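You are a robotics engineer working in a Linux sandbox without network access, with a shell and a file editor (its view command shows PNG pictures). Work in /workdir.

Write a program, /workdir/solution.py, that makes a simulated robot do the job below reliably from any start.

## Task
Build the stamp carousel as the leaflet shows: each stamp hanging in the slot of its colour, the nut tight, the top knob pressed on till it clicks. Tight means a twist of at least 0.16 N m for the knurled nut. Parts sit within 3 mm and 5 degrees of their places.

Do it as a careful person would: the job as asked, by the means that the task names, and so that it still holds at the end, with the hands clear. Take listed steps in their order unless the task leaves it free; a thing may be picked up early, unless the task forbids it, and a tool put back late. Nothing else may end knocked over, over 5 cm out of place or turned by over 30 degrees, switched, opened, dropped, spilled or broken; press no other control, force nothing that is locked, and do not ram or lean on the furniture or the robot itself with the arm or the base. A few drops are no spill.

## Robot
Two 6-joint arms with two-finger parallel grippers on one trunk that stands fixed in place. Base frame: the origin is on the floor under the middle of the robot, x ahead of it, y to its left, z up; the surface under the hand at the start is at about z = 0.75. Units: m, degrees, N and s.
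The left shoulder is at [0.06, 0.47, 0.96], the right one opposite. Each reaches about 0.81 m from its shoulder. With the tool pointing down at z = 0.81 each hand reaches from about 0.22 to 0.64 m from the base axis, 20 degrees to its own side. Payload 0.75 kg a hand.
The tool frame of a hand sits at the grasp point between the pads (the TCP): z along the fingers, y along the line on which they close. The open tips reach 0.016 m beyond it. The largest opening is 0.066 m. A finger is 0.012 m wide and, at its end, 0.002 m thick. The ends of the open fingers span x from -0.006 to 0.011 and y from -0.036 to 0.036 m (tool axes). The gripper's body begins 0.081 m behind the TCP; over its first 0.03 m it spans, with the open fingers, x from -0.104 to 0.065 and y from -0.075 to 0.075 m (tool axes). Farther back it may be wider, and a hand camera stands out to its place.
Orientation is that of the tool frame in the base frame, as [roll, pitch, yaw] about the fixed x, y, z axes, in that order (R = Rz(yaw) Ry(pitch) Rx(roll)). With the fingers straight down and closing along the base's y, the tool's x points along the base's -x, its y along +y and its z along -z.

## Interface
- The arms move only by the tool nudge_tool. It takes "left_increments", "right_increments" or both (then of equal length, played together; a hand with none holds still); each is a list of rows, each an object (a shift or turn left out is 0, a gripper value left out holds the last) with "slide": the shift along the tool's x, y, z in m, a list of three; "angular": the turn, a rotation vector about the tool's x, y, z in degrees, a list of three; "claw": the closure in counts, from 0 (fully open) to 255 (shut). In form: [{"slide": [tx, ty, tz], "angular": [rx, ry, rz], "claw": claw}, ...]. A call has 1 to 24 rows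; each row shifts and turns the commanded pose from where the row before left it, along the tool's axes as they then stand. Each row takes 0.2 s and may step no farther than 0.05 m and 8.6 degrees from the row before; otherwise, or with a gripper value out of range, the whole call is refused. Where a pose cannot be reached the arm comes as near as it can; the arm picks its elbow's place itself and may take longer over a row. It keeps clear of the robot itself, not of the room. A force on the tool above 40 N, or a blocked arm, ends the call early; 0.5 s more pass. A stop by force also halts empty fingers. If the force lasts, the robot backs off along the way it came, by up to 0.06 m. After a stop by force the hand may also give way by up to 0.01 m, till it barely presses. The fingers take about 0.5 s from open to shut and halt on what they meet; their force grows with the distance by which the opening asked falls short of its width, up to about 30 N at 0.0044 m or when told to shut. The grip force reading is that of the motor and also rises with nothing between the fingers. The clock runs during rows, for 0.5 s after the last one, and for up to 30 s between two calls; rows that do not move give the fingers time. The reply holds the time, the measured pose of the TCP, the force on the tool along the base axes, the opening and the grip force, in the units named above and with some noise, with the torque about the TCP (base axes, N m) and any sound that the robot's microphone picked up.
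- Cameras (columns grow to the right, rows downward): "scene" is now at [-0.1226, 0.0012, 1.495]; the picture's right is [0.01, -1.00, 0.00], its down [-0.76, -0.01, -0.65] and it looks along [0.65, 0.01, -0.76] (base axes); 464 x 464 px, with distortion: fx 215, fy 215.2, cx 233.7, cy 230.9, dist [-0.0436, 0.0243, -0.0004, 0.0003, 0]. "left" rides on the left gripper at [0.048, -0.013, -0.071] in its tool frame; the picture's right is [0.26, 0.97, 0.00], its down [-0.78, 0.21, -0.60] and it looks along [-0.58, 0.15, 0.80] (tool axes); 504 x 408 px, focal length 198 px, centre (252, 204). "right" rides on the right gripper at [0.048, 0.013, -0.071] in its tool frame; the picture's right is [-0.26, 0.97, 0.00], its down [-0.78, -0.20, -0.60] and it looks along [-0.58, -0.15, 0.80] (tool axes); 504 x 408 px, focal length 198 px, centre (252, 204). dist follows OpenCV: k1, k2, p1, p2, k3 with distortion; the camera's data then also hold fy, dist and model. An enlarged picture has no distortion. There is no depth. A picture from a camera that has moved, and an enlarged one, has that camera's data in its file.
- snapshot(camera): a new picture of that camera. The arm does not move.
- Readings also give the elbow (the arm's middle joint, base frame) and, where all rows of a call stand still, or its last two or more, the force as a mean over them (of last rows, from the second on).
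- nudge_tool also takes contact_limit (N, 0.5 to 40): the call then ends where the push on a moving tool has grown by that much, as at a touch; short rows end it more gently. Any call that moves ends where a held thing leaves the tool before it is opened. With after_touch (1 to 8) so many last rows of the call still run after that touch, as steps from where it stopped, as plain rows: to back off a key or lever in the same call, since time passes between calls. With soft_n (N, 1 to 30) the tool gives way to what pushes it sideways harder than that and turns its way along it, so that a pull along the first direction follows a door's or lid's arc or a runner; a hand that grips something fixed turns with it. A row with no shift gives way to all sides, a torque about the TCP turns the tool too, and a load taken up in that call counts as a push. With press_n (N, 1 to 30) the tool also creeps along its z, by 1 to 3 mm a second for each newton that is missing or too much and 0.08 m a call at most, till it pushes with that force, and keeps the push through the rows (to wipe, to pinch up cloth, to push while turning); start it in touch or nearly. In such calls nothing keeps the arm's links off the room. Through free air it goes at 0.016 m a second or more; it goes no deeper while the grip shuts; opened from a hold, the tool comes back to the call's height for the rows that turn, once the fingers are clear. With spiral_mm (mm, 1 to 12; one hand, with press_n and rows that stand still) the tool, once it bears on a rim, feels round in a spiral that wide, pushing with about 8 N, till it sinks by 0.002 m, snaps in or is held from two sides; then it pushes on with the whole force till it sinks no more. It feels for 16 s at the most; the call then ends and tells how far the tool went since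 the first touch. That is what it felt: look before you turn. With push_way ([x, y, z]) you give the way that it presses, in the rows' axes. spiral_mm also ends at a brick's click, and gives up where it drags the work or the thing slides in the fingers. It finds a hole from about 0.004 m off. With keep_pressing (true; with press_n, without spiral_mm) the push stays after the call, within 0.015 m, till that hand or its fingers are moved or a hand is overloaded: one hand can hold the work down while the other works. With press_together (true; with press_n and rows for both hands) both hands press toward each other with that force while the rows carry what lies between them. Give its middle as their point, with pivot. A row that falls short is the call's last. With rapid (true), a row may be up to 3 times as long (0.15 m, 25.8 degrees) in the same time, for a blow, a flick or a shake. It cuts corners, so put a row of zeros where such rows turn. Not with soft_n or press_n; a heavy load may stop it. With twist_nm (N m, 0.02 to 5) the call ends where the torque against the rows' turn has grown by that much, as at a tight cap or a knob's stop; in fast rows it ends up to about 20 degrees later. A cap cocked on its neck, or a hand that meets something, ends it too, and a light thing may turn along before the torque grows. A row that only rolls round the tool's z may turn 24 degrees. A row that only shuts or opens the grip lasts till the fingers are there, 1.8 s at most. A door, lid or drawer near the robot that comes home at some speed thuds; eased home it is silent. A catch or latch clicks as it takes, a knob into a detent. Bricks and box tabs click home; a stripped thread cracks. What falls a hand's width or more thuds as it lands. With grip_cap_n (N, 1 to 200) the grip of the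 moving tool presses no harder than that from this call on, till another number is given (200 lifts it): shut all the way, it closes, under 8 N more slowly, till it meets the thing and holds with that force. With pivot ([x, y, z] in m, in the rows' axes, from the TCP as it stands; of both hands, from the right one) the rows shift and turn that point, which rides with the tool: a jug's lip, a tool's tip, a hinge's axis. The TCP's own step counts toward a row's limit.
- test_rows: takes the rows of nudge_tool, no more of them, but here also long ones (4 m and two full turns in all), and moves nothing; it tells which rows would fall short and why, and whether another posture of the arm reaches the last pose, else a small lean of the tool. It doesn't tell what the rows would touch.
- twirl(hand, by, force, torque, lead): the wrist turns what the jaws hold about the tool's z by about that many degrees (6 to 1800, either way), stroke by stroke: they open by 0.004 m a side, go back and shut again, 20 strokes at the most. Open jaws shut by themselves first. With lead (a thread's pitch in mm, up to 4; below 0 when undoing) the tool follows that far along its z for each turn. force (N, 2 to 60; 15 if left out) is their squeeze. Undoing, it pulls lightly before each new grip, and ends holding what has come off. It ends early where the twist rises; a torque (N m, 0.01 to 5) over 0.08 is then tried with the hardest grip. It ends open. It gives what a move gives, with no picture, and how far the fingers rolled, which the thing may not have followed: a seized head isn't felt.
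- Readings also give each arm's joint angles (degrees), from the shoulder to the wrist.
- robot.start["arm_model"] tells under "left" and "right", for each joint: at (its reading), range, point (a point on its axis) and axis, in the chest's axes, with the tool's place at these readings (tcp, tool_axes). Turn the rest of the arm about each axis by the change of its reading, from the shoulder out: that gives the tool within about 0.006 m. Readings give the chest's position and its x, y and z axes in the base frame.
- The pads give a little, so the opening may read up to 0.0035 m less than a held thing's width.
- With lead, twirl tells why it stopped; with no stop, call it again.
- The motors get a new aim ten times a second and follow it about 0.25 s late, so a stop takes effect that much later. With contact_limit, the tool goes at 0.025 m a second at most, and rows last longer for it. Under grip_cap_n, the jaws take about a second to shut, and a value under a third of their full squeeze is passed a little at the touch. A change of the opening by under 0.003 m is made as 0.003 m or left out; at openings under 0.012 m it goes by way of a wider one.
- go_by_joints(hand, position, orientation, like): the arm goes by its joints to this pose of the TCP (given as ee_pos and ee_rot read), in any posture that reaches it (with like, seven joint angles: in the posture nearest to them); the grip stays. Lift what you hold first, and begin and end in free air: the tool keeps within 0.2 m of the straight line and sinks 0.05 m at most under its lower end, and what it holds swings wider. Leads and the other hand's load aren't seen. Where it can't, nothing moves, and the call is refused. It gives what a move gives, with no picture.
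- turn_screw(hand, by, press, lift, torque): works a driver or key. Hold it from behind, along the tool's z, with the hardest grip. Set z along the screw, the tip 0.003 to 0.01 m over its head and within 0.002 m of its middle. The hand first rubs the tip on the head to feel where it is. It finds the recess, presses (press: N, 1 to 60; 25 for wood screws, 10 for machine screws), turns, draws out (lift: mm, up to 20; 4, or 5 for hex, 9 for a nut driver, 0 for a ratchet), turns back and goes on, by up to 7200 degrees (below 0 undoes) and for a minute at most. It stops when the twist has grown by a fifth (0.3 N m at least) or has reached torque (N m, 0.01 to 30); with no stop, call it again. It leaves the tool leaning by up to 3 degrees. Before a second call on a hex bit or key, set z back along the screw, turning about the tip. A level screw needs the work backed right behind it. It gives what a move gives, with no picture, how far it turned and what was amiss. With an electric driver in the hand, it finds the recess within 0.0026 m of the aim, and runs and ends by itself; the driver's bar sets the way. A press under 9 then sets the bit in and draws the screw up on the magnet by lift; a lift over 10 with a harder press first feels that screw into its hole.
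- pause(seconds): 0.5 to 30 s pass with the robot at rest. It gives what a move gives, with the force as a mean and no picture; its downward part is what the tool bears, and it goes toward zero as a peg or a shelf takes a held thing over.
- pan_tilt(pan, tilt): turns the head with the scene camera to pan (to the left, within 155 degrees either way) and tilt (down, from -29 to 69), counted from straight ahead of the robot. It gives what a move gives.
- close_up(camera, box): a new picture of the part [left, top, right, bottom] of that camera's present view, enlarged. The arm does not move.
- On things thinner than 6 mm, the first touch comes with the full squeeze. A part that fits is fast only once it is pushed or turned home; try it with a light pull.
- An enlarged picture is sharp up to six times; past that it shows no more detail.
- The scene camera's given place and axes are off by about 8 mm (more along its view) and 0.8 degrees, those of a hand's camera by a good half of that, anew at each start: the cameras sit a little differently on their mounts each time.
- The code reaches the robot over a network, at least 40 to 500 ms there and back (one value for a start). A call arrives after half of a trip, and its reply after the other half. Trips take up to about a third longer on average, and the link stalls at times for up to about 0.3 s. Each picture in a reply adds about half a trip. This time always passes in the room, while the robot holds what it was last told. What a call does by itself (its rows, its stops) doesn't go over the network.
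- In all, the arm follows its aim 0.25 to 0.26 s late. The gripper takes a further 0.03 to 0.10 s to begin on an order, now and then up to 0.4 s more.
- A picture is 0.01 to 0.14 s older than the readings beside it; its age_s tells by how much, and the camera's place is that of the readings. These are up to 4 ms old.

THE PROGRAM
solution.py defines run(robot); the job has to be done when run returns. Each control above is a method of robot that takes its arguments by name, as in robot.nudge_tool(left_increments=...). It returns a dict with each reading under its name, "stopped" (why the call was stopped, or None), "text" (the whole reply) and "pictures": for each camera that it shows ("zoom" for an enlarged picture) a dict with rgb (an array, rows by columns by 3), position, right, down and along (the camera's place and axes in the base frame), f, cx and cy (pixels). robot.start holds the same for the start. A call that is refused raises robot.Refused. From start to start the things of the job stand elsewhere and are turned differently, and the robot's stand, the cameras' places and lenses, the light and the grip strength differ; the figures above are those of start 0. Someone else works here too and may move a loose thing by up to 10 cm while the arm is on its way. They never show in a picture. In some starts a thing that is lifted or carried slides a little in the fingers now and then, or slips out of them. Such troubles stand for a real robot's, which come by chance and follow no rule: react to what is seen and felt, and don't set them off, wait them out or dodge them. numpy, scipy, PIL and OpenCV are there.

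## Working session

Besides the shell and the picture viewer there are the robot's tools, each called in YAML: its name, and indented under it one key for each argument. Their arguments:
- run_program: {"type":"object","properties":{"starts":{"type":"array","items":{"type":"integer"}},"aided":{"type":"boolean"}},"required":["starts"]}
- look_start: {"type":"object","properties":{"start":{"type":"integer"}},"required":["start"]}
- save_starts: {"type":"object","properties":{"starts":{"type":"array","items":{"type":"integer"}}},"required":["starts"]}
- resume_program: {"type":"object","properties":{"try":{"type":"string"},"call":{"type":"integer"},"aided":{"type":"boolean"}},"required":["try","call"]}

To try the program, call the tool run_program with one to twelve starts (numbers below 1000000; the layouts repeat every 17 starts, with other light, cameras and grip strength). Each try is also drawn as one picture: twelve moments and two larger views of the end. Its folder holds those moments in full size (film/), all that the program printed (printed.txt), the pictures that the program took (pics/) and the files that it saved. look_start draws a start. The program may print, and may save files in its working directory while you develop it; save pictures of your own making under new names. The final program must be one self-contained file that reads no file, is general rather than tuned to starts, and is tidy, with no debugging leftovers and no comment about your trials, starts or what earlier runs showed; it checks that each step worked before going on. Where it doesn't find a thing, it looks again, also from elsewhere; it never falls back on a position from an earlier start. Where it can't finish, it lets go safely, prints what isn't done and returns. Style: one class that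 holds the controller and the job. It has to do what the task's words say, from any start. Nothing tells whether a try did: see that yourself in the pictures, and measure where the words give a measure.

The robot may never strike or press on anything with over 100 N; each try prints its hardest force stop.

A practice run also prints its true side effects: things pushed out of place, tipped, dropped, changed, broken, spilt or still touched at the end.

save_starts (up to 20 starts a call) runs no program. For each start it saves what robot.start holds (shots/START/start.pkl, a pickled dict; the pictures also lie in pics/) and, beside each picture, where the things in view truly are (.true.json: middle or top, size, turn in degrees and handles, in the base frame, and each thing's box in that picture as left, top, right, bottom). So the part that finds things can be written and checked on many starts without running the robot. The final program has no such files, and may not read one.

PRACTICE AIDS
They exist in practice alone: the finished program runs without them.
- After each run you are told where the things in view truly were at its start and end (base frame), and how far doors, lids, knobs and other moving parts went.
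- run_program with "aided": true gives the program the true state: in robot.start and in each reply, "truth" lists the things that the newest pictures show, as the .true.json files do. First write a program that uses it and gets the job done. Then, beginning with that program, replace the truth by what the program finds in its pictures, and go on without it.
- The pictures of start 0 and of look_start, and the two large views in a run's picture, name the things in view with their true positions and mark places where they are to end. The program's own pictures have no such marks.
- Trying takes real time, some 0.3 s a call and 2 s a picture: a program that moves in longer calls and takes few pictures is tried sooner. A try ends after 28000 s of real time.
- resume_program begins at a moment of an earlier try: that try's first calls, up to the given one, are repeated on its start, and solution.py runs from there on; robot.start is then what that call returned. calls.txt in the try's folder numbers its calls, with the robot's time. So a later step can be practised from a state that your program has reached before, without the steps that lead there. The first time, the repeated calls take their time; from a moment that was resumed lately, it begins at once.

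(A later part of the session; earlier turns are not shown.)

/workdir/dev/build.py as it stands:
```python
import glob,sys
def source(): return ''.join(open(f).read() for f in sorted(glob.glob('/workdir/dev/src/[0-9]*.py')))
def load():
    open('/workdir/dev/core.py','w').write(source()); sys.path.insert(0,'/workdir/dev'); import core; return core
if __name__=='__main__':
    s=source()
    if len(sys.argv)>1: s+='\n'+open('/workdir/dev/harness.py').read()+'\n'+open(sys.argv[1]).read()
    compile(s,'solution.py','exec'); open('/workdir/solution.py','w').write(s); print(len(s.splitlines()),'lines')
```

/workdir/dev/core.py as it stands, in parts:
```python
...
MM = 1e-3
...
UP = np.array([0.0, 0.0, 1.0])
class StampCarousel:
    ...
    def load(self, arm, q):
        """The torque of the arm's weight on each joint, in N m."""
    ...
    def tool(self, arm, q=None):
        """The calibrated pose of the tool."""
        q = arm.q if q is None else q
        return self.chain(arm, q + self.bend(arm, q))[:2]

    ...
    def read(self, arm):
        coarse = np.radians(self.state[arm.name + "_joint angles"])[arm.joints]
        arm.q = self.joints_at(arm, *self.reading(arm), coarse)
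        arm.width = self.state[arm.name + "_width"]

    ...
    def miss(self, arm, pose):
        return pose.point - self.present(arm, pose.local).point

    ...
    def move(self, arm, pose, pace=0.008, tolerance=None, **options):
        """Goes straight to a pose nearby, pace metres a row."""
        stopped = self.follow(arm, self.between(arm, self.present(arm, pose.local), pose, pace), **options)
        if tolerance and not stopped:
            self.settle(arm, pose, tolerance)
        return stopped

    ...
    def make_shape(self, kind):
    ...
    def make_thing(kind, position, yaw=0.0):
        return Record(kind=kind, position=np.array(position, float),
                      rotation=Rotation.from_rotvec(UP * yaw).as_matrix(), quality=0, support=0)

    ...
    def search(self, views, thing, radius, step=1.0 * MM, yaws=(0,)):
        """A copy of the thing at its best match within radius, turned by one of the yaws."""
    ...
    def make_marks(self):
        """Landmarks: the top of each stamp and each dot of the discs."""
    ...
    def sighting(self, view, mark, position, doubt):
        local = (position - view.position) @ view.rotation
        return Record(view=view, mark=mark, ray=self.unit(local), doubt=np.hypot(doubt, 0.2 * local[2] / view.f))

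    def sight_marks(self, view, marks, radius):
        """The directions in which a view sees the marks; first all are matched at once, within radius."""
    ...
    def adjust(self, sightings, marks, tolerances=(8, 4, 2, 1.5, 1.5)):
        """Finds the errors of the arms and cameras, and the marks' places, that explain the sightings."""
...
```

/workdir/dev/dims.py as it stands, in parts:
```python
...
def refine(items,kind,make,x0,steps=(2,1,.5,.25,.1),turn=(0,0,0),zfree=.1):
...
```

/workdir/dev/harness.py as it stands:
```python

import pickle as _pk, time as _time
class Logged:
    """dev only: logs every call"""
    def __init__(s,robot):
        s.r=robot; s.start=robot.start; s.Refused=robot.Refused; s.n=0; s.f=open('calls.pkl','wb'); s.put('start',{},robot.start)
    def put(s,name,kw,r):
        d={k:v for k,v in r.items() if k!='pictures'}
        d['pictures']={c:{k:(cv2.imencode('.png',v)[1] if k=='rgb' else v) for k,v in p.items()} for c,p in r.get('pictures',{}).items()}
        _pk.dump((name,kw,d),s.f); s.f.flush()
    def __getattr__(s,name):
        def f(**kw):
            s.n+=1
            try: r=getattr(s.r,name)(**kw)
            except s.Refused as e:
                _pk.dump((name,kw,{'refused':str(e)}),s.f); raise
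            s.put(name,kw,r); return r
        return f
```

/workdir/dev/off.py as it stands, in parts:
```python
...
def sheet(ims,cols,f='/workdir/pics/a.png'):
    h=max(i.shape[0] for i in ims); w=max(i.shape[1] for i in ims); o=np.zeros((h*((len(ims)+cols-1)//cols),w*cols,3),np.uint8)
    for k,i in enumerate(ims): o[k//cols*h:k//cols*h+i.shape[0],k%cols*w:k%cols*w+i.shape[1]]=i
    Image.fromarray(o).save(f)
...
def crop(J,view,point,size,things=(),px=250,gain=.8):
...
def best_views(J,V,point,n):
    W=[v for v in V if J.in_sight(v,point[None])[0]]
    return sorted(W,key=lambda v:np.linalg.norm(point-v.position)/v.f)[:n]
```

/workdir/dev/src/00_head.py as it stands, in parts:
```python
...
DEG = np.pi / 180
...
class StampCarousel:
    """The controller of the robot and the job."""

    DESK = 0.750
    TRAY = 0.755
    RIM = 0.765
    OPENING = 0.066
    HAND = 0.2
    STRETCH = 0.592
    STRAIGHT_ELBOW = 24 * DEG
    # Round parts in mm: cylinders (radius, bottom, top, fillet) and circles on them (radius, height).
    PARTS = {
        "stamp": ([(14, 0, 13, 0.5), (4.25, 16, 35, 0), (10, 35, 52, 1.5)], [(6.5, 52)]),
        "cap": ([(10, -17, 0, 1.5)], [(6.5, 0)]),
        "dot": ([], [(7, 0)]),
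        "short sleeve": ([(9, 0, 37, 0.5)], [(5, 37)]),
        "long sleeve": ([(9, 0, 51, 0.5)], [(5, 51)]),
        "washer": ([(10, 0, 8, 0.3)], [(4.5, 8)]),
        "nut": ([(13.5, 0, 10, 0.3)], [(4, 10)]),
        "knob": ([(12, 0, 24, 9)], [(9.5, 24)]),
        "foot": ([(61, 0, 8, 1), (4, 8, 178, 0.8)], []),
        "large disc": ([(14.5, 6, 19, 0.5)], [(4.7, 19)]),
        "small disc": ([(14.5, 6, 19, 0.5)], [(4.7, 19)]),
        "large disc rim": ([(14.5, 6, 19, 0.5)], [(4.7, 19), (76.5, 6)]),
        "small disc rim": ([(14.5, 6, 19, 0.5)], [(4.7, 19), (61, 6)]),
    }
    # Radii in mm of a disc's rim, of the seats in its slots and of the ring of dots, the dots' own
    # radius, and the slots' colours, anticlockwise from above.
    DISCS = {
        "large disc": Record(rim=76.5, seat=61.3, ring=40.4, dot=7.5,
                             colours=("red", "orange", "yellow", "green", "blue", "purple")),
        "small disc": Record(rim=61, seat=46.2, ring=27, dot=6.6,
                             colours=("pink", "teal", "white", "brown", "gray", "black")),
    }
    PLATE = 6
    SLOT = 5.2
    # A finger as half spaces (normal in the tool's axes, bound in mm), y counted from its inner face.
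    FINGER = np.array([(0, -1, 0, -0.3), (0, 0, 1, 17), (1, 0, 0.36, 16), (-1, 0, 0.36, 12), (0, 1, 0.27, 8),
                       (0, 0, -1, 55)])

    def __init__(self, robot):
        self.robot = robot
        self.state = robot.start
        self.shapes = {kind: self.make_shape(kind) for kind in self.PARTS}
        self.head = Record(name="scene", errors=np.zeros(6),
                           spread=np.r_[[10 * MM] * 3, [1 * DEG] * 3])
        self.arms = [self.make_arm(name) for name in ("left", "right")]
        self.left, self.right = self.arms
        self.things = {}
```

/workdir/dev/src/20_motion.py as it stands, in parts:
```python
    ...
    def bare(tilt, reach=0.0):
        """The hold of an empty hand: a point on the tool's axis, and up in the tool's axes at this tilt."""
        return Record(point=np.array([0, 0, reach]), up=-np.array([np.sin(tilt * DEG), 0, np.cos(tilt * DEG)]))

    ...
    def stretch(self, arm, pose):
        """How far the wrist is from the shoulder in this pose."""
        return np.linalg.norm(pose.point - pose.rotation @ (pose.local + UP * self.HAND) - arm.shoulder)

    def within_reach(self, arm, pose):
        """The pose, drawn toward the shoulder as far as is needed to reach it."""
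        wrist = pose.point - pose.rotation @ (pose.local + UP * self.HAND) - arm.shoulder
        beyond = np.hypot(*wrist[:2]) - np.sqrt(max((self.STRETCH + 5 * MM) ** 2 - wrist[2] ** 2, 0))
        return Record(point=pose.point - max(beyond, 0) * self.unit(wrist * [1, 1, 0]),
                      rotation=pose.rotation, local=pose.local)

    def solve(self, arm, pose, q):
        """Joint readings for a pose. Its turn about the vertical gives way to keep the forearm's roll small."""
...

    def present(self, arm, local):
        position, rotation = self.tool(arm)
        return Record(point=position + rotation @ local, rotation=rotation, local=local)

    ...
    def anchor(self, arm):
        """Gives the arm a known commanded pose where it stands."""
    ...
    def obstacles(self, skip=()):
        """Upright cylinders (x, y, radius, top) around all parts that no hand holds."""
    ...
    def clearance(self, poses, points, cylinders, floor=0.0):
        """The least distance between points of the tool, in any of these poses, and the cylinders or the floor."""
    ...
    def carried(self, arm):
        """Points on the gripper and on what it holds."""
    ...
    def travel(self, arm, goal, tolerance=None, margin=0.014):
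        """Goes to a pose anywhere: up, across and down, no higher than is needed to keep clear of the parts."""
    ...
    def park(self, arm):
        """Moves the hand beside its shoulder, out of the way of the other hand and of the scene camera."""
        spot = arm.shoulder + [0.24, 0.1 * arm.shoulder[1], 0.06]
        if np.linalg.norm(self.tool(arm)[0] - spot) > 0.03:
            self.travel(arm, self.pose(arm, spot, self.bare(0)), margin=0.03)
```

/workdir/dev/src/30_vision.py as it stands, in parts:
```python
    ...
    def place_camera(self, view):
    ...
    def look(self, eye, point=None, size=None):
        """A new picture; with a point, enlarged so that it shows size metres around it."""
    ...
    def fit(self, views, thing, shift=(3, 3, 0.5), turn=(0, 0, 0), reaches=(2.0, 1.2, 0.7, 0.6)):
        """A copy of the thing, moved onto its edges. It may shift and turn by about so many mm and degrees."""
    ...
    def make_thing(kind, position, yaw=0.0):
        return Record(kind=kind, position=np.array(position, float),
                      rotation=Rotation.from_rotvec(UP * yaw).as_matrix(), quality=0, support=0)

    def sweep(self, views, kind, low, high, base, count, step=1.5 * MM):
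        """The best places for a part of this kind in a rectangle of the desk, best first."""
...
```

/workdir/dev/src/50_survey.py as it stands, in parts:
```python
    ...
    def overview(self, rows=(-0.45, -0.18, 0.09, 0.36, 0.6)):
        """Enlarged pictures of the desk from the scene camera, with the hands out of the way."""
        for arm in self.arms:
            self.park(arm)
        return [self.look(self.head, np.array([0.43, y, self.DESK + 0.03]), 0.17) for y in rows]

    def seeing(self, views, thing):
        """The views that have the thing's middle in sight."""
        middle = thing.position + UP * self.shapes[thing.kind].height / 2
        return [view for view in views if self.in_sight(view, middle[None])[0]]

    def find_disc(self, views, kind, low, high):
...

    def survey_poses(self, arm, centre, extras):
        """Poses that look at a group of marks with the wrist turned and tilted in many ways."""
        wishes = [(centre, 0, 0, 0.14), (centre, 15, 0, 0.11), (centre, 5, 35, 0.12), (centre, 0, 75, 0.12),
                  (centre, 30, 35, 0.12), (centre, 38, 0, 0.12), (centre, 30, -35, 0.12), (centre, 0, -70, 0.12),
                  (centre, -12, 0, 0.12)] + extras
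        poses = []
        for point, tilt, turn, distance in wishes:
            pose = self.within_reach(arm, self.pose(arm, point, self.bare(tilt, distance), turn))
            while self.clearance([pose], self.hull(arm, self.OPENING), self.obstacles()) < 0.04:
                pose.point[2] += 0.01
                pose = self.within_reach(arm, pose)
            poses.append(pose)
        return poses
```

View /workdir/pics/a.png

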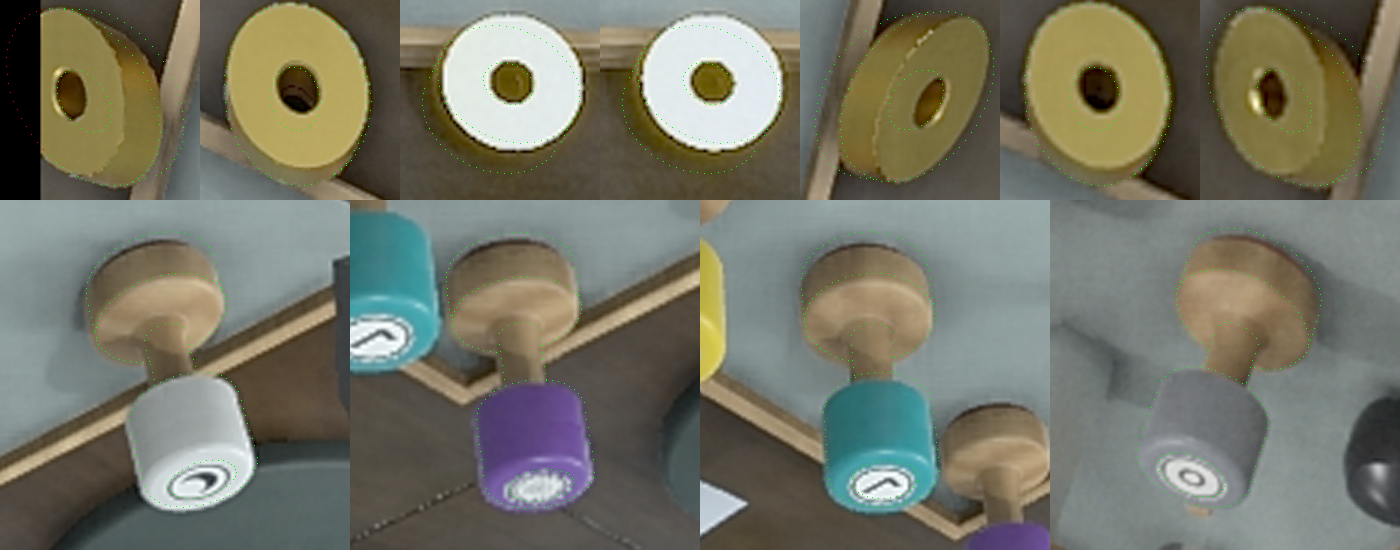

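```bash
cd /workdir; cat > dev/t9.py <<'EOF'
from dims import *
D=pickle.load(open('dev/cal2.pkl','rb')); C=StampCarousel
ims=[]; kind='nut'
def make(x): C.PARTS[kind]=([],[(x[0],0),(x[1],0)])
for s,p in {17:(341,-293,750),19:(415,-432,755)}.items():
    J,V=D[s][:2]; t=J.make_thing(kind,np.array(p)*MM); W=best_views(J,V,t.position+UP*.006,14); R=[]
    make([14.5,4.2]); J.shapes[kind]=J.make_shape(kind)
    for h in range(8,24):
        t.position[2]=.75+h*MM; f=J.search(W,t,8*MM,.7*MM); R.append((f.score,h,f))
    print([(h,round(float(a),2)) for a,h,f in R]); a,h,f=max(R,key=lambda r:r[0]); it=[[J,W,f]]; refine(it,kind,make,[14.5,4.2],steps=(.5,.25,.1),zfree=2,turn=(5,5,0)); t=it[0][2]; print(t.position*1e3,t.rotation[:,2])
    ims+=[crop(J,v,t.position-UP*.006,.024,[t],px=200,gain=.6) for v in W[::2]]
sheet(ims,7)
EOF
time python3 dev/t9.py
```

```text
[(8, 0.45), (9, 0.48), (10, 0.5), (11, 0.51), (12, 0.52), (13, 0.53), (14, 0.54), (15, 0.54), (16, 0.53), (17, 0.53), (18, 0.5), (19, 0.46), (20, 0.46), (21, 0.45), (22, 0.43), (23, 0.4)]
nut [14.7   4.65] 2.175 [0.82]
[ 337.69 -290.15  766.18] [-0.46  0.11  0.88]
[(8, 0.43), (9, 0.45), (10, 0.47), (11, 0.49), (12, 0.52), (13, 0.55), (14, 0.6), (15, 0.64), (16, 0.67), (17, 0.69), (18, 0.73), (19, 0.75), (20, 0.75), (21, 0.73), (22, 0.69), (23, 0.66)]
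nut [14.7   4.45] 1.460 [0.73]
[ 413.78 -429.4   769.18] [0.01 0.01 1.  ]
real	0m2.628s
user	0m3.452s
sys	0m0.292s
```

View /workdir/pics/a.png

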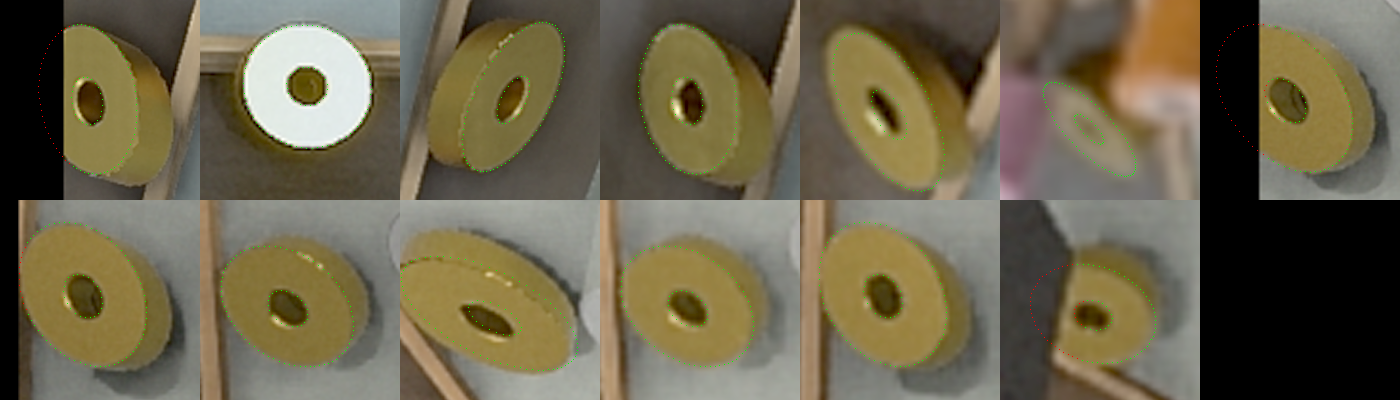

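```bash
cd /workdir; python3 - <<'EOF'
p='dev/src/00_head.py'; s=open(p).read()
a=s.index('    PARTS = {'); b=s.index('    PLATE = 6')
s=s[:a]+'''    PARTS = {
        "stamp": ([(13.9, 0, 12, 0.5), (4.25, 16, 34, 0), (11, 34, 52, 2)], [(6.5, 52)]),
        "cap": ([(11, -18, 0, 2)], [(6.5, 0)]),
        "dot": ([], [(7, 0)]),
        "short sleeve": ([(9, 0, 36, 0.4)], [(4.6, 36)]),
        "long sleeve": ([(9, 0, 50, 0.4)], [(4.6, 50)]),
        "washer": ([(12, 0, 8.6, 0.3)], [(4.6, 8.6)]),
        "nut": ([(14.8, 4, 14, 0.3)], [(4.5, 14)]),
        "knob": ([(12, 0, 22, 6)], [(10.3, 21)]),
        "foot": ([(61, 0, 8, 1), (4, 8, 178, 0.8)], []),
        "large disc": ([(15, 6, 19.6, 0.5)], [(4.5, 19.6)]),
        "small disc": ([(15, 6, 19.6, 0.5)], [(4.5, 19.6)]),
        "large disc rim": ([(15, 6, 19.6, 0.5)], [(4.5, 19.6), (75, 6)]),
        "small disc rim": ([(15, 6, 19.6, 0.5)], [(4.5, 19.6), (60, 6)]),
    }
    # Radii in mm of a disc's rim, of the seats in its slots and of the ring of dots, the dots' own
    # radius, and the slots' colours.
    DISCS = {
        "large disc": Record(rim=75, seat=60, ring=39.5, dot=7.4,
                             colours=("red", "orange", "yellow", "green", "blue", "purple")),
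        "small disc": Record(rim=60, seat=45, ring=26, dot=6.5,
                             colours=("pink", "teal", "white", "brown", "gray", "black")),
    }
'''+s[b:]
s=s.replace('''    STRAIGHT_ELBOW = 24 * DEG
''','''    STRAIGHT_ELBOW = 24 * DEG
    STRAIGHT_WRIST = 28 * DEG
''')
s=s.replace('''        self.things = {}
''','''        self.things = {}
        self.survey = []
''')
open(p,'w').write(s)

p='dev/src/20_motion.py'; s=open(p).read()
s=s.replace('''    def present(self, arm, local):''','''    def comfortable(self, arm, pose):
        """Whether the arm reaches the pose with neither its elbow nor its wrist close to straight."""
        if self.stretch(arm, pose) > self.STRETCH:
            return False
        bearing = np.arctan2(*(pose.point - arm.shoulder)[1::-1])
        q = self.solve(arm, pose, np.radians([0, 20, 90, 0, 70, 0]) + np.eye(6)[0] * self.heading(arm, bearing))
        return q[4] > self.STRAIGHT_WRIST and abs(q[3]) < 55 * DEG and q[1] > -45 * DEG

    def heading(self, arm, bearing):
        """The first joint's reading that points the arm this way."""
        return arm.zero[0] + (bearing - np.arctan2(*(arm.tcp - arm.shoulder)[1::-1])) * np.sign(arm.axes[0, 2])

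    def present(self, arm, local):''')
open(p,'w').write(s)

p='dev/src/50_survey.py'; s=open(p).read()
s=s[:s.index('    def survey_poses')]+'''    def viewpoint(self, arm, point, tilt=0, turn=0, distance=0.1, room=0.03):
        """A pose from which the hand's camera sees the point, clear of the parts and as close to the wish as can be."""
        points, cylinders = self.carried(arm), self.obstacles()
        for ease in (1, 0.8, 0.6, 0.4, 0.2, 0):
            pose = self.within_reach(arm, self.pose(arm, point, self.bare(tilt * ease, distance), turn), 0)
            while self.clearance([pose], points, cylinders, self.RIM) < room:
                pose.point[2] += 0.01
                pose = self.within_reach(arm, pose, 0)
            if self.comfortable(arm, pose):
                break
        return pose

    def find_landmarks(self, views):
        """Finds the stamps, the discs and the foot in the scene camera's pictures."""
        low, high = np.array([0.18, -0.6]), np.array([0.7, 0.72])
        for number, stamp in enumerate(self.sweep(views, "stamp", low, high, self.TRAY - MM, 12)):
            self.things[number] = self.fit(self.seeing(views, stamp), stamp, (3, 3, 1))
        for kind in self.DISCS:
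            self.things[kind] = self.find_disc(views, kind, low, high)
        self.things["foot"] = self.sweep(views, "foot", low, high, self.DESK, 1)[0]

    def calibrate(self):
        """Shows each hand's camera the landmarks with the wrist turned and tilted in many ways."""
        self.survey = self.overview()
        self.find_landmarks(self.survey)
        marks = self.make_marks()
        sightings = [self.sighting(self.seeing(self.survey, mark)[0], mark, mark.position, MM) for mark in marks]
        tour = [(0, 0, 0.15), (15, 0, 0.11), (5, 35, 0.12), (0, 75, 0.12), (30, 35, 0.12), (38, 0, 0.12),
                (30, -35, 0.12), (0, -70, 0.12), (-12, 0, 0.12)]
        for arm in self.arms:
            spots = np.array(sorted((mark.position for mark in marks), key=lambda p: np.linalg.norm(p - arm.shoulder)))
            stops = [(spots[:12].mean(axis=0), *wish) for wish in tour]
            stops += [(spots[:2].mean(axis=0), 0, 0, 0.1), (spots[9:12].mean(axis=0), 30, 0, 0.09)]
            for point, *wish in stops:
                self.travel(arm, self.viewpoint(arm, point, *wish, room=0.04), margin=0.03)
                self.survey.append(self.look(arm))
                sightings += self.sight_marks(self.survey[-1], marks, 0.045)
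                self.adjust(sightings, marks, (8, 3))
                self.survey.append(self.look(arm, point, 0.1))
            self.park(arm)
        for _ in range(3):
            for view in self.survey:
                self.place_camera(view)
            sightings = [found for view in self.survey for found in self.sight_marks(view, marks, 0)]
            self.adjust(sightings, marks)
            self.level_marks(marks, sightings)
        return marks, sightings

    def level_marks(self, marks, sightings):
        """Ties each well seen stamp to the surface that it stands on."""
        for mark in marks:
            if mark.kind == "cap" and sum(sighting.mark is mark for sighting in sightings) > 5:
                base = mark.position[2] - 52 * MM
                level = min((self.DESK, self.TRAY), key=lambda z: abs(z - base))
                if abs(level - base) < 1.8 * MM:
                    mark.level, mark.play = level + 52 * MM, 0.15 * MM
'''
open(p,'w').write(s)
p='dev/src/20_motion.py'; s=open(p).read()
s=s.replace('def within_reach(self, arm, pose):','def within_reach(self, arm, pose, slack=5 * MM):').replace('(self.STRETCH + 5 * MM) ** 2','(self.STRETCH + slack - 1e-6) ** 2')
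open(p,'w').write(s)
p='dev/src/30_vision.py'; s=open(p).read()
s=s.replace('''quality=0, support=0)''','''quality=0, support=0, place="desk")''')
open(p,'w').write(s)
EOF
cat > dev/e2.py <<'EOF'
def run(robot):
    J=StampCarousel(Logged(robot))
    for a in J.arms: J.anchor(a)
    send=J.send
    def s2(*a,**k):
        r=send(*a,**k)
        if r: print('STOP',r)
        return r
    J.send=s2
    marks,S=J.calibrate()
    print(len(S),np.round(np.percentile([x.miss for x in S],[50,90])*1e3,2),round(_time.process_time()))
    for v in J.survey: v.maps={}
    _pk.dump(([a.errors for a in J.arms+[J.head]],J.things,marks),open('cal.pkl','wb'))
EOF
cat > dev/t10.py <<'EOF'
from off import *
D=pickle.load(open('dev/cal2.pkl','rb')); J=D[17][0]
for a in J.arms:
  for r in (.2,.25,.3,.35,.45,.55,.65):
    p=a.shoulder+[r*.8,-np.sign(a.shoulder[1])*r*.6,0]; p[2]=.81
    print(a.name,r,[t for t in range(-10,50,5) if J.comfortable(a,J.pose(a,p,J.bare(t)))])
EOF
python3 dev/t10.py; python3 dev/build.py dev/e2.py
```

```text
left 0.2 [-10, -5, 0]
left 0.25 [-10, -5, 0, 5]
left 0.3 [-10, -5, 0, 5]
left 0.35 [-10, -5, 0, 5, 10]
left 0.45 [-10, -5, 0, 5, 10, 15]
left 0.55 [-10, -5, 0, 5, 10, 15, 20, 25]
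left 0.65 [20, 25, 30, 35]
right 0.2 [-10, -5, 0]
right 0.25 [-10, -5, 0, 5]
right 0.3 [-10, -5, 0, 5]
right 0.35 [-10, -5, 0, 5, 10]
right 0.45 [-10, -5, 0, 5, 10, 15]
right 0.55 [-10, -5, 0, 5, 10, 15, 20, 25]
right 0.65 [20, 25, 30, 35]
909 lines
```

```bash
cd /workdir; cat >> dev/e2.py <<'EOF'
    a=J.left; p=a.shoulder+[.36,-.05,0]; p[2]=.86
    J.travel(a,J.pose(a,p,J.bare(0)),margin=.03)
    for t in (20,33,37,45,35,0):
        for d in ((0,0,0),(.005,.01,-.01)):
            g=J.pose(a,p+d,J.bare(t)); J.move(a,g,pace=.012); R=J.tool(a)[1]
            print(t,np.round(np.degrees(a.q[3:])).astype(int),np.round(np.linalg.norm(J.miss(a,g))*1e3,1),np.round(np.linalg.norm(R[2]-g.rotation[2])/DEG,1),end='; ')
EOF
python3 dev/build.py dev/e2.py
```

```text
915 lines
```

run_program:
  starts: [18,20,22,23,24,26,28,29]
  aided: true

```text
start 18: the program ran to its end; ended at 147 s after 90 calls; force stops 0; side effects: none; picture: runs/015_start18/film.png
truly, at the start (base frame, m): carousel foot middle [0.471, 0.059, 0.839], turned -178.0 degrees; short sleeve middle [0.39, -0.346, 0.773], turned 14.0 degrees; large slotted disc middle [0.469, 0.43, 0.764], turned 24.0 degrees; knob stamp middle [0.459, -0.221, 0.781], turned 89.0 degrees; knob stamp middle [0.391, -0.094, 0.781], turned 165.0 degrees; knob stamp middle [0.528, -0.203, 0.781], turned -17.0 degrees; knob stamp middle [0.383, -0.304, 0.781], turned 165.0 degrees; knob stamp middle [0.411, -0.257, 0.781], turned 57.0 degrees; knob stamp middle [0.47, -0.151, 0.781], turned 131.0 degrees; long sleeve middle [0.479, -0.401, 0.775], turned -141.0 degrees; small slotted disc middle [0.474, 0.259, 0.764], turned -85.0 degrees; knob stamp middle [0.412, -0.201, 0.781], turned -91.0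 degrees; knob stamp middle [0.529, -0.147, 0.781], turned -54.0 degrees; knob stamp middle [0.472, -0.09, 0.781], turned -17.0 degrees; knob stamp middle [0.512, -0.266, 0.781], turned 166.0 degrees; knob stamp middle [0.349, -0.188, 0.776], turned -136.0 degrees
truly, at the end (base frame, m): carousel foot middle [0.471, 0.059, 0.839], turned -178.0 degrees; short sleeve middle [0.39, -0.346, 0.773], turned 14.0 degrees; large slotted disc middle [0.469, 0.43, 0.764], turned 24.0 degrees; knob stamp middle [0.459, -0.221, 0.781], turned 89.0 degrees; knob stamp middle [0.391, -0.094, 0.781], turned 165.0 degrees; knob stamp middle [0.528, -0.203, 0.781], turned -17.0 degrees; knob stamp middle [0.383, -0.304, 0.781], turned 165.0 degrees; knob stamp middle [0.411, -0.257, 0.781], turned 57.0 degrees; knob stamp middle [0.47, -0.151, 0.781], turned 131.0 degrees; long sleeve middle [0.479, -0.401, 0.775], turned -141.0 degrees; small slotted disc middle [0.474, 0.259, 0.764], turned -85.0 degrees; knob stamp middle [0.412, -0.201, 0.781], turned -91.0 degrees; knob stamp middle [0.529, -0.147, 0.781], turned -54.0 degrees; knob stamp middle [0.472, -0.09, 0.781], turned -17.0 degrees; knob stamp middle [0.512, -0.266, 0.781], turned 166.0 degrees; knob stamp middle [0.349, -0.188, 0.776], turned -136.0 degrees
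280 [0.15 0.36] 9
20 [ 3 25  3] 0.7 0.1; 20 [ 3 23  3] 1.7 0.1; 33 [2 6 4] 0.4 0.2; 33 [3 3 3] 0.8 0.2; 37 [ 2 -1  3] 1.0 0.2; 37 [ 2 -3  4] 2.0 0.2; 45 [  4 -15   2] 1.5 0.1; 45 [  3 -17   3] 1.2 0.2; 35 [4 2 2] 1.0 0.0; 35 [2 0 4] 1.2 0.0; 0 [ 3 52  3] 0.7 0.0; 0 [ 3 51  3] 1.1 0.1;

start 20: the program ran to its end; ended at 146 s after 91 calls; force stops 0; side effects: none; picture: runs/015_start20/film.png
truly, at the start (base frame, m): carousel foot middle [0.545, 0.128, 0.839], turned 178.0 degrees; short sleeve middle [0.43, -0.272, 0.773], turned -77.0 degrees; large slotted disc middle [0.429, 0.491, 0.764], turned -87.0 degrees; knob stamp middle [0.463, -0.182, 0.781], turned -90.0 degrees; knob stamp middle [0.404, -0.015, 0.781], turned -53.0 degrees; knob stamp middle [0.539, -0.124, 0.781], turned -156.0 degrees; knob stamp middle [0.463, -0.07, 0.781], turned 21.0 degrees; knob stamp middle [0.418, -0.193, 0.781], turned -112.0 degrees; knob stamp middle [0.52, -0.014, 0.781], turned 95.0 degrees; long sleeve middle [0.515, -0.177, 0.78], turned -130.0 degrees; small slotted disc middle [0.438, 0.324, 0.764], turned -87.0 degrees; knob stamp middle [0.405, -0.127, 0.781], turned -90.0 degrees; knob stamp middle [0.521, -0.07, 0.781], turned -53.0 degrees; knob stamp middle [0.536, -0.243, 0.781], turned -6.0 degrees; knob stamp middle [0.459, -0.133, 0.781], turned -169.0 degrees; knob stamp middle [0.386, -0.257, 0.781], turned -98.0 degrees
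truly, at the end (base frame, m): carousel foot middle [0.545, 0.128, 0.839], turned 178.0 degrees; short sleeve middle [0.43, -0.272, 0.773], turned -77.0 degrees; large slotted disc middle [0.429, 0.491, 0.764], turned -87.0 degrees; knob stamp middle [0.463, -0.182, 0.781], turned -90.0 degrees; knob stamp middle [0.404, -0.015, 0.781], turned -53.0 degrees; knob stamp middle [0.539, -0.124, 0.781], turned -156.0 degrees; knob stamp middle [0.463, -0.07, 0.781], turned 21.0 degrees; knob stamp middle [0.418, -0.193, 0.781], turned -112.0 degrees; knob stamp middle [0.52, -0.014, 0.781], turned 95.0 degrees; long sleeve middle [0.515, -0.177, 0.78], turned -130.0 degrees; small slotted disc middle [0.438, 0.324, 0.764], turned -87.0 degrees; knob stamp middle [0.405, -0.127, 0.781], turned -90.0 degrees; knob stamp middle [0.521, -0.07, 0.781], turned -53.0 degrees; knob stamp middle [0.536, -0.243, 0.781], turned -6.0 degrees; knob stamp middle [0.459, -0.133, 0.781], turned -169.0 degrees; knob stamp middle [0.386, -0.257, 0.781], turned -98.0 degrees
424 [0.13 0.27] 9
20 [ 1 24 -2] 2.4 0.6; 20 [ 0 22 -2] 1.0 0.2; 33 [ 2  4 -3] 3.3 0.3; 33 [ 3  3 -5] 1.2 0.2; 37 [-1 -3 -1] 3.2 0.2; 37 [ 1 -5 -3] 0.8 0.1; 45 [  0 -16  -1] 2.7 0.5; 45 [  0 -18  -1] 0.8 0.1; 35 [-1  1  0] 1.2 0.1; 35 [-1 -1  0] 1.2 0.2; 0 [ 1 51 -2] 0.2 0.2; 0 [ 1 49 -2] 1.1 0.1;

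start 22: the program ran to its end; ended at 130 s after 91 calls; force stops 0; side effects: none; picture: runs/015_start22/film.png
truly, at the start (base frame, m): carousel foot middle [0.479, 0.04, 0.839], turned 94.0 degrees; short sleeve middle [0.445, -0.401, 0.768], turned 49.0 degrees; large slotted disc middle [0.426, 0.413, 0.764], turned -99.0 degrees; knob stamp middle [0.405, -0.263, 0.781], turned -90.0 degrees; knob stamp middle [0.347, -0.095, 0.781], turned -53.0 degrees; knob stamp middle [0.463, -0.207, 0.781], turned -16.0 degrees; knob stamp middle [0.405, -0.151, 0.781], turned 21.0 degrees; knob stamp middle [0.347, -0.263, 0.781], turned 58.0 degrees; knob stamp middle [0.487, -0.149, 0.781], turned -95.0 degrees; long sleeve middle [0.519, -0.283, 0.775], turned 165.0 degrees; small slotted disc middle [0.398, 0.248, 0.764], turned -99.0 degrees; knob stamp middle [0.422, -0.323, 0.781], turned -114.0 degrees; knob stamp middle [0.475, -0.338, 0.781], turned -43.0 degrees; knob stamp middle [0.425, -0.1, 0.781], turned -30.0 degrees; knob stamp middle [0.463, -0.263, 0.781], turned 21.0 degrees; knob stamp middle [0.338, -0.199, 0.781], turned -98.0 degrees
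truly, at the end (base frame, m): carousel foot middle [0.479, 0.04, 0.839], turned 94.0 degrees; short sleeve middle [0.445, -0.401, 0.768], turned 49.0 degrees; large slotted disc middle [0.426, 0.413, 0.764], turned -99.0 degrees; knob stamp middle [0.405, -0.263, 0.781], turned -90.0 degrees; knob stamp middle [0.347, -0.095, 0.781], turned -53.0 degrees; knob stamp middle [0.463, -0.207, 0.781], turned -16.0 degrees; knob stamp middle [0.405, -0.151, 0.781], turned 21.0 degrees; knob stamp middle [0.347, -0.263, 0.781], turned 58.0 degrees; knob stamp middle [0.487, -0.149, 0.781], turned -95.0 degrees; long sleeve middle [0.519, -0.283, 0.775], turned 165.0 degrees; small slotted disc middle [0.398, 0.248, 0.764], turned -99.0 degrees; knob stamp middle [0.422, -0.323, 0.781], turned -114.0 degrees; knob stamp middle [0.475, -0.338, 0.781], turned -43.0 degrees; knob stamp middle [0.425, -0.1, 0.781], turned -30.0 degrees; knob stamp middle [0.463, -0.263, 0.781], turned 21.0 degrees; knob stamp middle [0.338, -0.199, 0.781], turned -98.0 degrees
422 [0.14 0.29] 9
20 [ 3 28 -6] 2.5 0.3; 20 [ 2 26 -5] 1.2 0.2; 33 [ 2  9 -5] 1.7 0.5; 33 [ 3  7 -6] 1.6 0.2; 37 [ 2  1 -5] 2.0 0.2; 37 [ 3 -1 -5] 1.1 0.3; 45 [  2 -12  -5] 1.4 0.2; 45 [  1 -15  -4] 0.5 0.1; 35 [ 0  5 -3] 1.4 0.1; 35 [ 2  3 -5] 0.9 0.2; 0 [ 2 55 -5] 1.1 0.1; 0 [ 2 53 -5] 0.3 0.2;

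start 23: the program ran to its end; ended at 173 s after 91 calls; force stops 0; side effects: none; picture: runs/015_start23/film.png
truly, at the start (base frame, m): carousel foot middle [0.506, 0.06, 0.839], turned -98.0 degrees; short sleeve middle [0.459, -0.311, 0.773], turned 177.0 degrees; large slotted disc middle [0.492, 0.411, 0.764], turned -101.0 degrees; knob stamp middle [0.532, -0.378, 0.781], turned -79.0 degrees; knob stamp middle [0.393, -0.104, 0.781], turned -52.0 degrees; knob stamp middle [0.456, -0.213, 0.781], turned -120.0 degrees; knob stamp middle [0.452, -0.159, 0.781], turned 22.0 degrees; knob stamp middle [0.389, -0.252, 0.781], turned -104.0 degrees; knob stamp middle [0.509, -0.103, 0.781], turned 96.0 degrees; long sleeve middle [0.476, -0.366, 0.78], turned -131.0 degrees; small slotted disc middle [0.421, 0.248, 0.764], turned -161.0 degrees; knob stamp middle [0.342, -0.052, 0.776], turned -174.0 degrees; knob stamp middle [0.51, -0.159, 0.781], turned -52.0 degrees; knob stamp middle [0.413, -0.325, 0.781], turned 105.0 degrees; knob stamp middle [0.511, -0.271, 0.781], turned 22.0 degrees; knob stamp middle [0.567, -0.055, 0.776], turned -71.0 degrees
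truly, at the end (base frame, m): carousel foot middle [0.506, 0.06, 0.839], turned -98.0 degrees; short sleeve middle [0.459, -0.311, 0.773], turned 177.0 degrees; large slotted disc middle [0.492, 0.411, 0.764], turned -101.0 degrees; knob stamp middle [0.532, -0.378, 0.781], turned -79.0 degrees; knob stamp middle [0.393, -0.104, 0.781], turned -52.0 degrees; knob stamp middle [0.456, -0.213, 0.781], turned -120.0 degrees; knob stamp middle [0.452, -0.159, 0.781], turned 22.0 degrees; knob stamp middle [0.389, -0.252, 0.781], turned -104.0 degrees; knob stamp middle [0.509, -0.103, 0.781], turned 96.0 degrees; long sleeve middle [0.476, -0.366, 0.78], turned -131.0 degrees; small slotted disc middle [0.421, 0.248, 0.764], turned -161.0 degrees; knob stamp middle [0.342, -0.052, 0.776], turned -174.0 degrees; knob stamp middle [0.51, -0.159, 0.781], turned -52.0 degrees; knob stamp middle [0.413, -0.325, 0.781], turned 105.0 degrees; knob stamp middle [0.511, -0.271, 0.781], turned 22.0 degrees; knob stamp middle [0.567, -0.055, 0.776], turned -71.0 degrees
396 [0.15 0.32] 9
20 [ 1 27  0] 1.8 0.1; 20 [ 1 25  0] 1.7 0.1; 33 [1 7 0] 2.1 0.2; 33 [ 3  5 -3] 2.2 0.3; 37 [ 4  1 -4] 1.8 0.4; 37 [ 1 -2 -1] 1.9 0.1; 45 [  0 -14   0] 1.3 0.1; 45 [  1 -15   0] 1.1 0.1; 35 [1 4 0] 1.2 0.1; 35 [-1  1  1] 2.0 0.1; 0 [ 1 54  0] 1.0 0.3; 0 [ 1 52  0] 0.9 0.2;

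start 24: the program ran to its end; ended at 144 s after 91 calls; force stops 0; side effects: none; picture: runs/015_start24/film.png
truly, at the start (base frame, m): carousel foot middle [0.453, 0.202, 0.839], turned 115.0 degrees; short sleeve middle [0.523, -0.141, 0.768], turned -109.0 degrees; large slotted disc middle [0.45, 0.543, 0.764], turned -93.0 degrees; knob stamp middle [0.487, -0.22, 0.781], turned -105.0 degrees; knob stamp middle [0.347, 0.055, 0.781], turned -53.0 degrees; knob stamp middle [0.463, -0.057, 0.781], turned -16.0 degrees; knob stamp middle [0.405, -0.001, 0.781], turned 21.0 degrees; knob stamp middle [0.321, -0.107, 0.781], turned -11.0 degrees; knob stamp middle [0.463, 0.055, 0.781], turned 95.0 degrees; long sleeve middle [0.32, -0.205, 0.78], turned -110.0 degrees; small slotted disc middle [0.441, 0.376, 0.764], turned -93.0 degrees; knob stamp middle [0.282, 0.001, 0.776], turned -56.0 degrees; knob stamp middle [0.463, -0.001, 0.781], turned -53.0 degrees; knob stamp middle [0.405, 0.055, 0.781], turned -16.0 degrees; knob stamp middle [0.463, -0.113, 0.781], turned 21.0 degrees; knob stamp middle [0.405, -0.057, 0.781], turned 58.0 degrees
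truly, at the end (base frame, m): carousel foot middle [0.453, 0.202, 0.839], turned 115.0 degrees; short sleeve middle [0.523, -0.141, 0.768], turned -109.0 degrees; large slotted disc middle [0.45, 0.543, 0.764], turned -93.0 degrees; knob stamp middle [0.487, -0.22, 0.781], turned -105.0 degrees; knob stamp middle [0.347, 0.055, 0.781], turned -53.0 degrees; knob stamp middle [0.463, -0.057, 0.781], turned -16.0 degrees; knob stamp middle [0.405, -0.001, 0.781], turned 21.0 degrees; knob stamp middle [0.321, -0.107, 0.781], turned -11.0 degrees; knob stamp middle [0.463, 0.055, 0.781], turned 95.0 degrees; long sleeve middle [0.32, -0.205, 0.78], turned -110.0 degrees; small slotted disc middle [0.441, 0.376, 0.764], turned -93.0 degrees; knob stamp middle [0.282, 0.001, 0.776], turned -56.0 degrees; knob stamp middle [0.463, -0.001, 0.781], turned -53.0 degrees; knob stamp middle [0.405, 0.055, 0.781], turned -16.0 degrees; knob stamp middle [0.463, -0.113, 0.781], turned 21.0 degrees; knob stamp middle [0.405, -0.057, 0.781], turned 58.0 degrees
396 [0.14 0.3 ] 9
20 [ 1 26  3] 0.9 0.1; 20 [ 0 25  3] 1.1 0.2; 33 [-1  7  4] 0.6 0.1; 33 [-2  5  5] 0.7 0.2; 37 [0 0 3] 0.4 0.2; 37 [-1 -2  4] 0.8 0.1; 45 [  1 -13   3] 1.0 0.3; 45 [  0 -15   3] 1.3 0.4; 35 [-1  3  4] 1.3 0.1; 35 [1 1 2] 1.4 0.1; 0 [ 1 53  3] 0.8 0.0; 0 [ 1 52  2] 0.7 0.1;

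start 26: the program ran to its end; ended at 131 s after 91 calls; force stops 0; side effects: none; picture: runs/015_start26/film.png
truly, at the start (base frame, m): carousel foot middle [0.504, 0.086, 0.839], turned -106.0 degrees; short sleeve middle [0.545, -0.313, 0.773], turned -34.0 degrees; large slotted disc middle [0.444, 0.447, 0.764], turned -163.0 degrees; knob stamp middle [0.455, -0.213, 0.781], turned -90.0 degrees; knob stamp middle [0.52, -0.043, 0.781], turned 22.0 degrees; knob stamp middle [0.513, -0.157, 0.781], turned -16.0 degrees; knob stamp middle [0.537, -0.267, 0.781], turned -44.0 degrees; knob stamp middle [0.397, -0.213, 0.781], turned 58.0 degrees; knob stamp middle [0.331, -0.165, 0.776], turned 157.0 degrees; long sleeve middle [0.464, -0.26, 0.78], turned -151.0 degrees; small slotted disc middle [0.43, 0.278, 0.764], turned -89.0 degrees; knob stamp middle [0.397, -0.157, 0.781], turned -90.0 degrees; knob stamp middle [0.513, -0.101, 0.781], turned -53.0 degrees; knob stamp middle [0.447, -0.029, 0.781], turned 82.0 degrees; knob stamp middle [0.513, -0.213, 0.781], turned 21.0 degrees; knob stamp middle [0.453, -0.096, 0.781], turned 0.0 degrees
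truly, at the end (base frame, m): carousel foot middle [0.504, 0.086, 0.839], turned -106.0 degrees; short sleeve middle [0.545, -0.313, 0.773], turned -34.0 degrees; large slotted disc middle [0.444, 0.447, 0.764], turned -163.0 degrees; knob stamp middle [0.455, -0.213, 0.781], turned -90.0 degrees; knob stamp middle [0.52, -0.043, 0.781], turned 22.0 degrees; knob stamp middle [0.513, -0.157, 0.781], turned -16.0 degrees; knob stamp middle [0.537, -0.267, 0.781], turned -44.0 degrees; knob stamp middle [0.397, -0.213, 0.781], turned 58.0 degrees; knob stamp middle [0.331, -0.165, 0.776], turned 157.0 degrees; long sleeve middle [0.464, -0.26, 0.78], turned -151.0 degrees; small slotted disc middle [0.43, 0.278, 0.764], turned -89.0 degrees; knob stamp middle [0.397, -0.157, 0.781], turned -90.0 degrees; knob stamp middle [0.513, -0.101, 0.781], turned -53.0 degrees; knob stamp middle [0.447, -0.029, 0.781], turned 82.0 degrees; knob stamp middle [0.513, -0.213, 0.781], turned 21.0 degrees; knob stamp middle [0.453, -0.096, 0.781], turned 0.0 degrees
426 [0.15 0.3 ] 9
20 [-1 27  4] 0.9 0.4; 20 [ 0 24  4] 1.1 0.0; 33 [-1  6  5] 1.3 0.2; 33 [-2  4  6] 1.7 0.1; 37 [-4  0  8] 2.1 0.1; 37 [-4 -2  7] 2.9 0.5; 45 [ -1 -14   5] 2.4 0.3; 45 [  0 -16   4] 2.1 0.1; 35 [1 3 3] 1.5 0.2; 35 [-2  1  6] 2.0 0.1; 0 [ 0 53  4] 0.9 0.2; 0 [ 0 51  4] 1.8 0.1;

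start 28: the program ran to its end; ended at 135 s after 91 calls; force stops 0; side effects: none; picture: runs/015_start28/film.png
truly, at the start (base frame, m): carousel foot middle [0.392, 0.121, 0.839], turned 160.0 degrees; short sleeve middle [0.238, -0.343, 0.768], turned -75.0 degrees; large slotted disc middle [0.426, 0.514, 0.764], turned 8.0 degrees; knob stamp middle [0.355, -0.213, 0.781], turned -90.0 degrees; knob stamp middle [0.273, -0.299, 0.781], turned -17.0 degrees; knob stamp middle [0.425, -0.157, 0.781], turned 78.0 degrees; knob stamp middle [0.355, -0.101, 0.781], turned 21.0 degrees; knob stamp middle [0.306, -0.237, 0.781], turned -41.0 degrees; knob stamp middle [0.413, -0.045, 0.781], turned 95.0 degrees; long sleeve middle [0.472, -0.212, 0.775], turned -109.0 degrees; small slotted disc middle [0.398, 0.344, 0.764], turned -91.0 degrees; knob stamp middle [0.297, -0.157, 0.781], turned -90.0 degrees; knob stamp middle [0.413, -0.101, 0.781], turned -53.0 degrees; knob stamp middle [0.355, -0.045, 0.781], turned -16.0 degrees; knob stamp middle [0.413, -0.213, 0.781], turned 21.0 degrees; knob stamp middle [0.282, 0.008, 0.776], turned -167.0 degrees
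truly, at the end (base frame, m): carousel foot middle [0.392, 0.121, 0.839], turned 160.0 degrees; short sleeve middle [0.238, -0.343, 0.768], turned -75.0 degrees; large slotted disc middle [0.426, 0.514, 0.764], turned 8.0 degrees; knob stamp middle [0.355, -0.213, 0.781], turned -90.0 degrees; knob stamp middle [0.273, -0.299, 0.781], turned -17.0 degrees; knob stamp middle [0.425, -0.157, 0.781], turned 78.0 degrees; knob stamp middle [0.355, -0.101, 0.781], turned 21.0 degrees; knob stamp middle [0.306, -0.237, 0.781], turned -41.0 degrees; knob stamp middle [0.413, -0.045, 0.781], turned 95.0 degrees; long sleeve middle [0.472, -0.212, 0.775], turned -109.0 degrees; small slotted disc middle [0.398, 0.344, 0.764], turned -91.0 degrees; knob stamp middle [0.297, -0.157, 0.781], turned -90.0 degrees; knob stamp middle [0.413, -0.101, 0.781], turned -53.0 degrees; knob stamp middle [0.355, -0.045, 0.781], turned -16.0 degrees; knob stamp middle [0.413, -0.213, 0.781], turned 21.0 degrees; knob stamp middle [0.282, 0.008, 0.776], turned -167.0 degrees
399 [0.12 0.27] 9
20 [-1 28  3] 1.9 0.5; 20 [-1 26  3] 2.0 0.2; 33 [-4  8  6] 2.9 0.5; 33 [1 6 1] 1.7 0.3; 37 [-4  1  6] 3.0 0.3; 37 [-4 -1  6] 2.0 0.1; 45 [  1 -12   1] 2.6 0.5; 45 [  1 -15   1] 2.7 0.2; 35 [-2  4  4] 1.3 0.1; 35 [-6  2  8] 2.5 0.1; 0 [-1 54  3] 2.2 0.3; 0 [ 0 52  3] 2.0 0.2;

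start 29: the program ran to its end; ended at 164 s after 91 calls; force stops 0; side effects: none; picture: runs/015_start29/film.png
truly, at the start (base frame, m): carousel foot middle [0.565, 0.177, 0.839], turned -80.0 degrees; short sleeve middle [0.539, -0.237, 0.773], turned 35.0 degrees; large slotted disc middle [0.556, 0.507, 0.764], turned -90.0 degrees; knob stamp middle [0.505, -0.163, 0.781], turned -90.0 degrees; knob stamp middle [0.478, -0.101, 0.781], turned -37.0 degrees; knob stamp middle [0.553, -0.11, 0.781], turned -1.0 degrees; knob stamp middle [0.583, 0.058, 0.776], turned -66.0 degrees; knob stamp middle [0.447, -0.163, 0.781], turned 58.0 degrees; knob stamp middle [0.563, 0.005, 0.781], turned 95.0 degrees; long sleeve middle [0.418, -0.301, 0.775], turned 2.0 degrees; small slotted disc middle [0.556, 0.34, 0.764], turned -90.0 degrees; knob stamp middle [0.382, -0.081, 0.776], turned 101.0 degrees; knob stamp middle [0.591, -0.06, 0.781], turned 74.0 degrees; knob stamp middle [0.509, 0.021, 0.781], turned -143.0 degrees; knob stamp middle [0.563, -0.163, 0.781], turned 21.0 degrees; knob stamp middle [0.539, -0.058, 0.781], turned -64.0 degrees
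truly, at the end (base frame, m): carousel foot middle [0.565, 0.177, 0.839], turned -80.0 degrees; short sleeve middle [0.539, -0.237, 0.773], turned 35.0 degrees; large slotted disc middle [0.556, 0.507, 0.764], turned -90.0 degrees; knob stamp middle [0.505, -0.163, 0.781], turned -90.0 degrees; knob stamp middle [0.478, -0.101, 0.781], turned -37.0 degrees; knob stamp middle [0.553, -0.11, 0.781], turned -1.0 degrees; knob stamp middle [0.583, 0.058, 0.776], turned -66.0 degrees; knob stamp middle [0.447, -0.163, 0.781], turned 58.0 degrees; knob stamp middle [0.563, 0.005, 0.781], turned 95.0 degrees; long sleeve middle [0.418, -0.301, 0.775], turned 2.0 degrees; small slotted disc middle [0.556, 0.34, 0.764], turned -90.0 degrees; knob stamp middle [0.382, -0.081, 0.776], turned 101.0 degrees; knob stamp middle [0.591, -0.06, 0.781], turned 74.0 degrees; knob stamp middle [0.509, 0.021, 0.781], turned -143.0 degrees; knob stamp middle [0.563, -0.163, 0.781], turned 21.0 degrees; knob stamp middle [0.539, -0.058, 0.781], turned -64.0 degrees
435 [0.14 0.3 ] 9
20 [ 1 28 -4] 2.3 0.2; 20 [ 2 26 -4] 0.3 0.0; 33 [ 0  9 -3] 2.5 0.5; 33 [ 2  7 -4] 0.9 0.0; 37 [ 1  2 -3] 2.1 0.5; 37 [-2  0 -1] 1.7 0.2; 45 [  3 -12  -5] 2.4 0.4; 45 [  2 -14  -4] 0.5 0.1; 35 [ 1  5 -3] 1.3 0.2; 35 [-1  3 -1] 0.9 0.2; 0 [ 1 55 -4] 0.5 0.2; 0 [ 2 54 -4] 0.6 0.2;
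```

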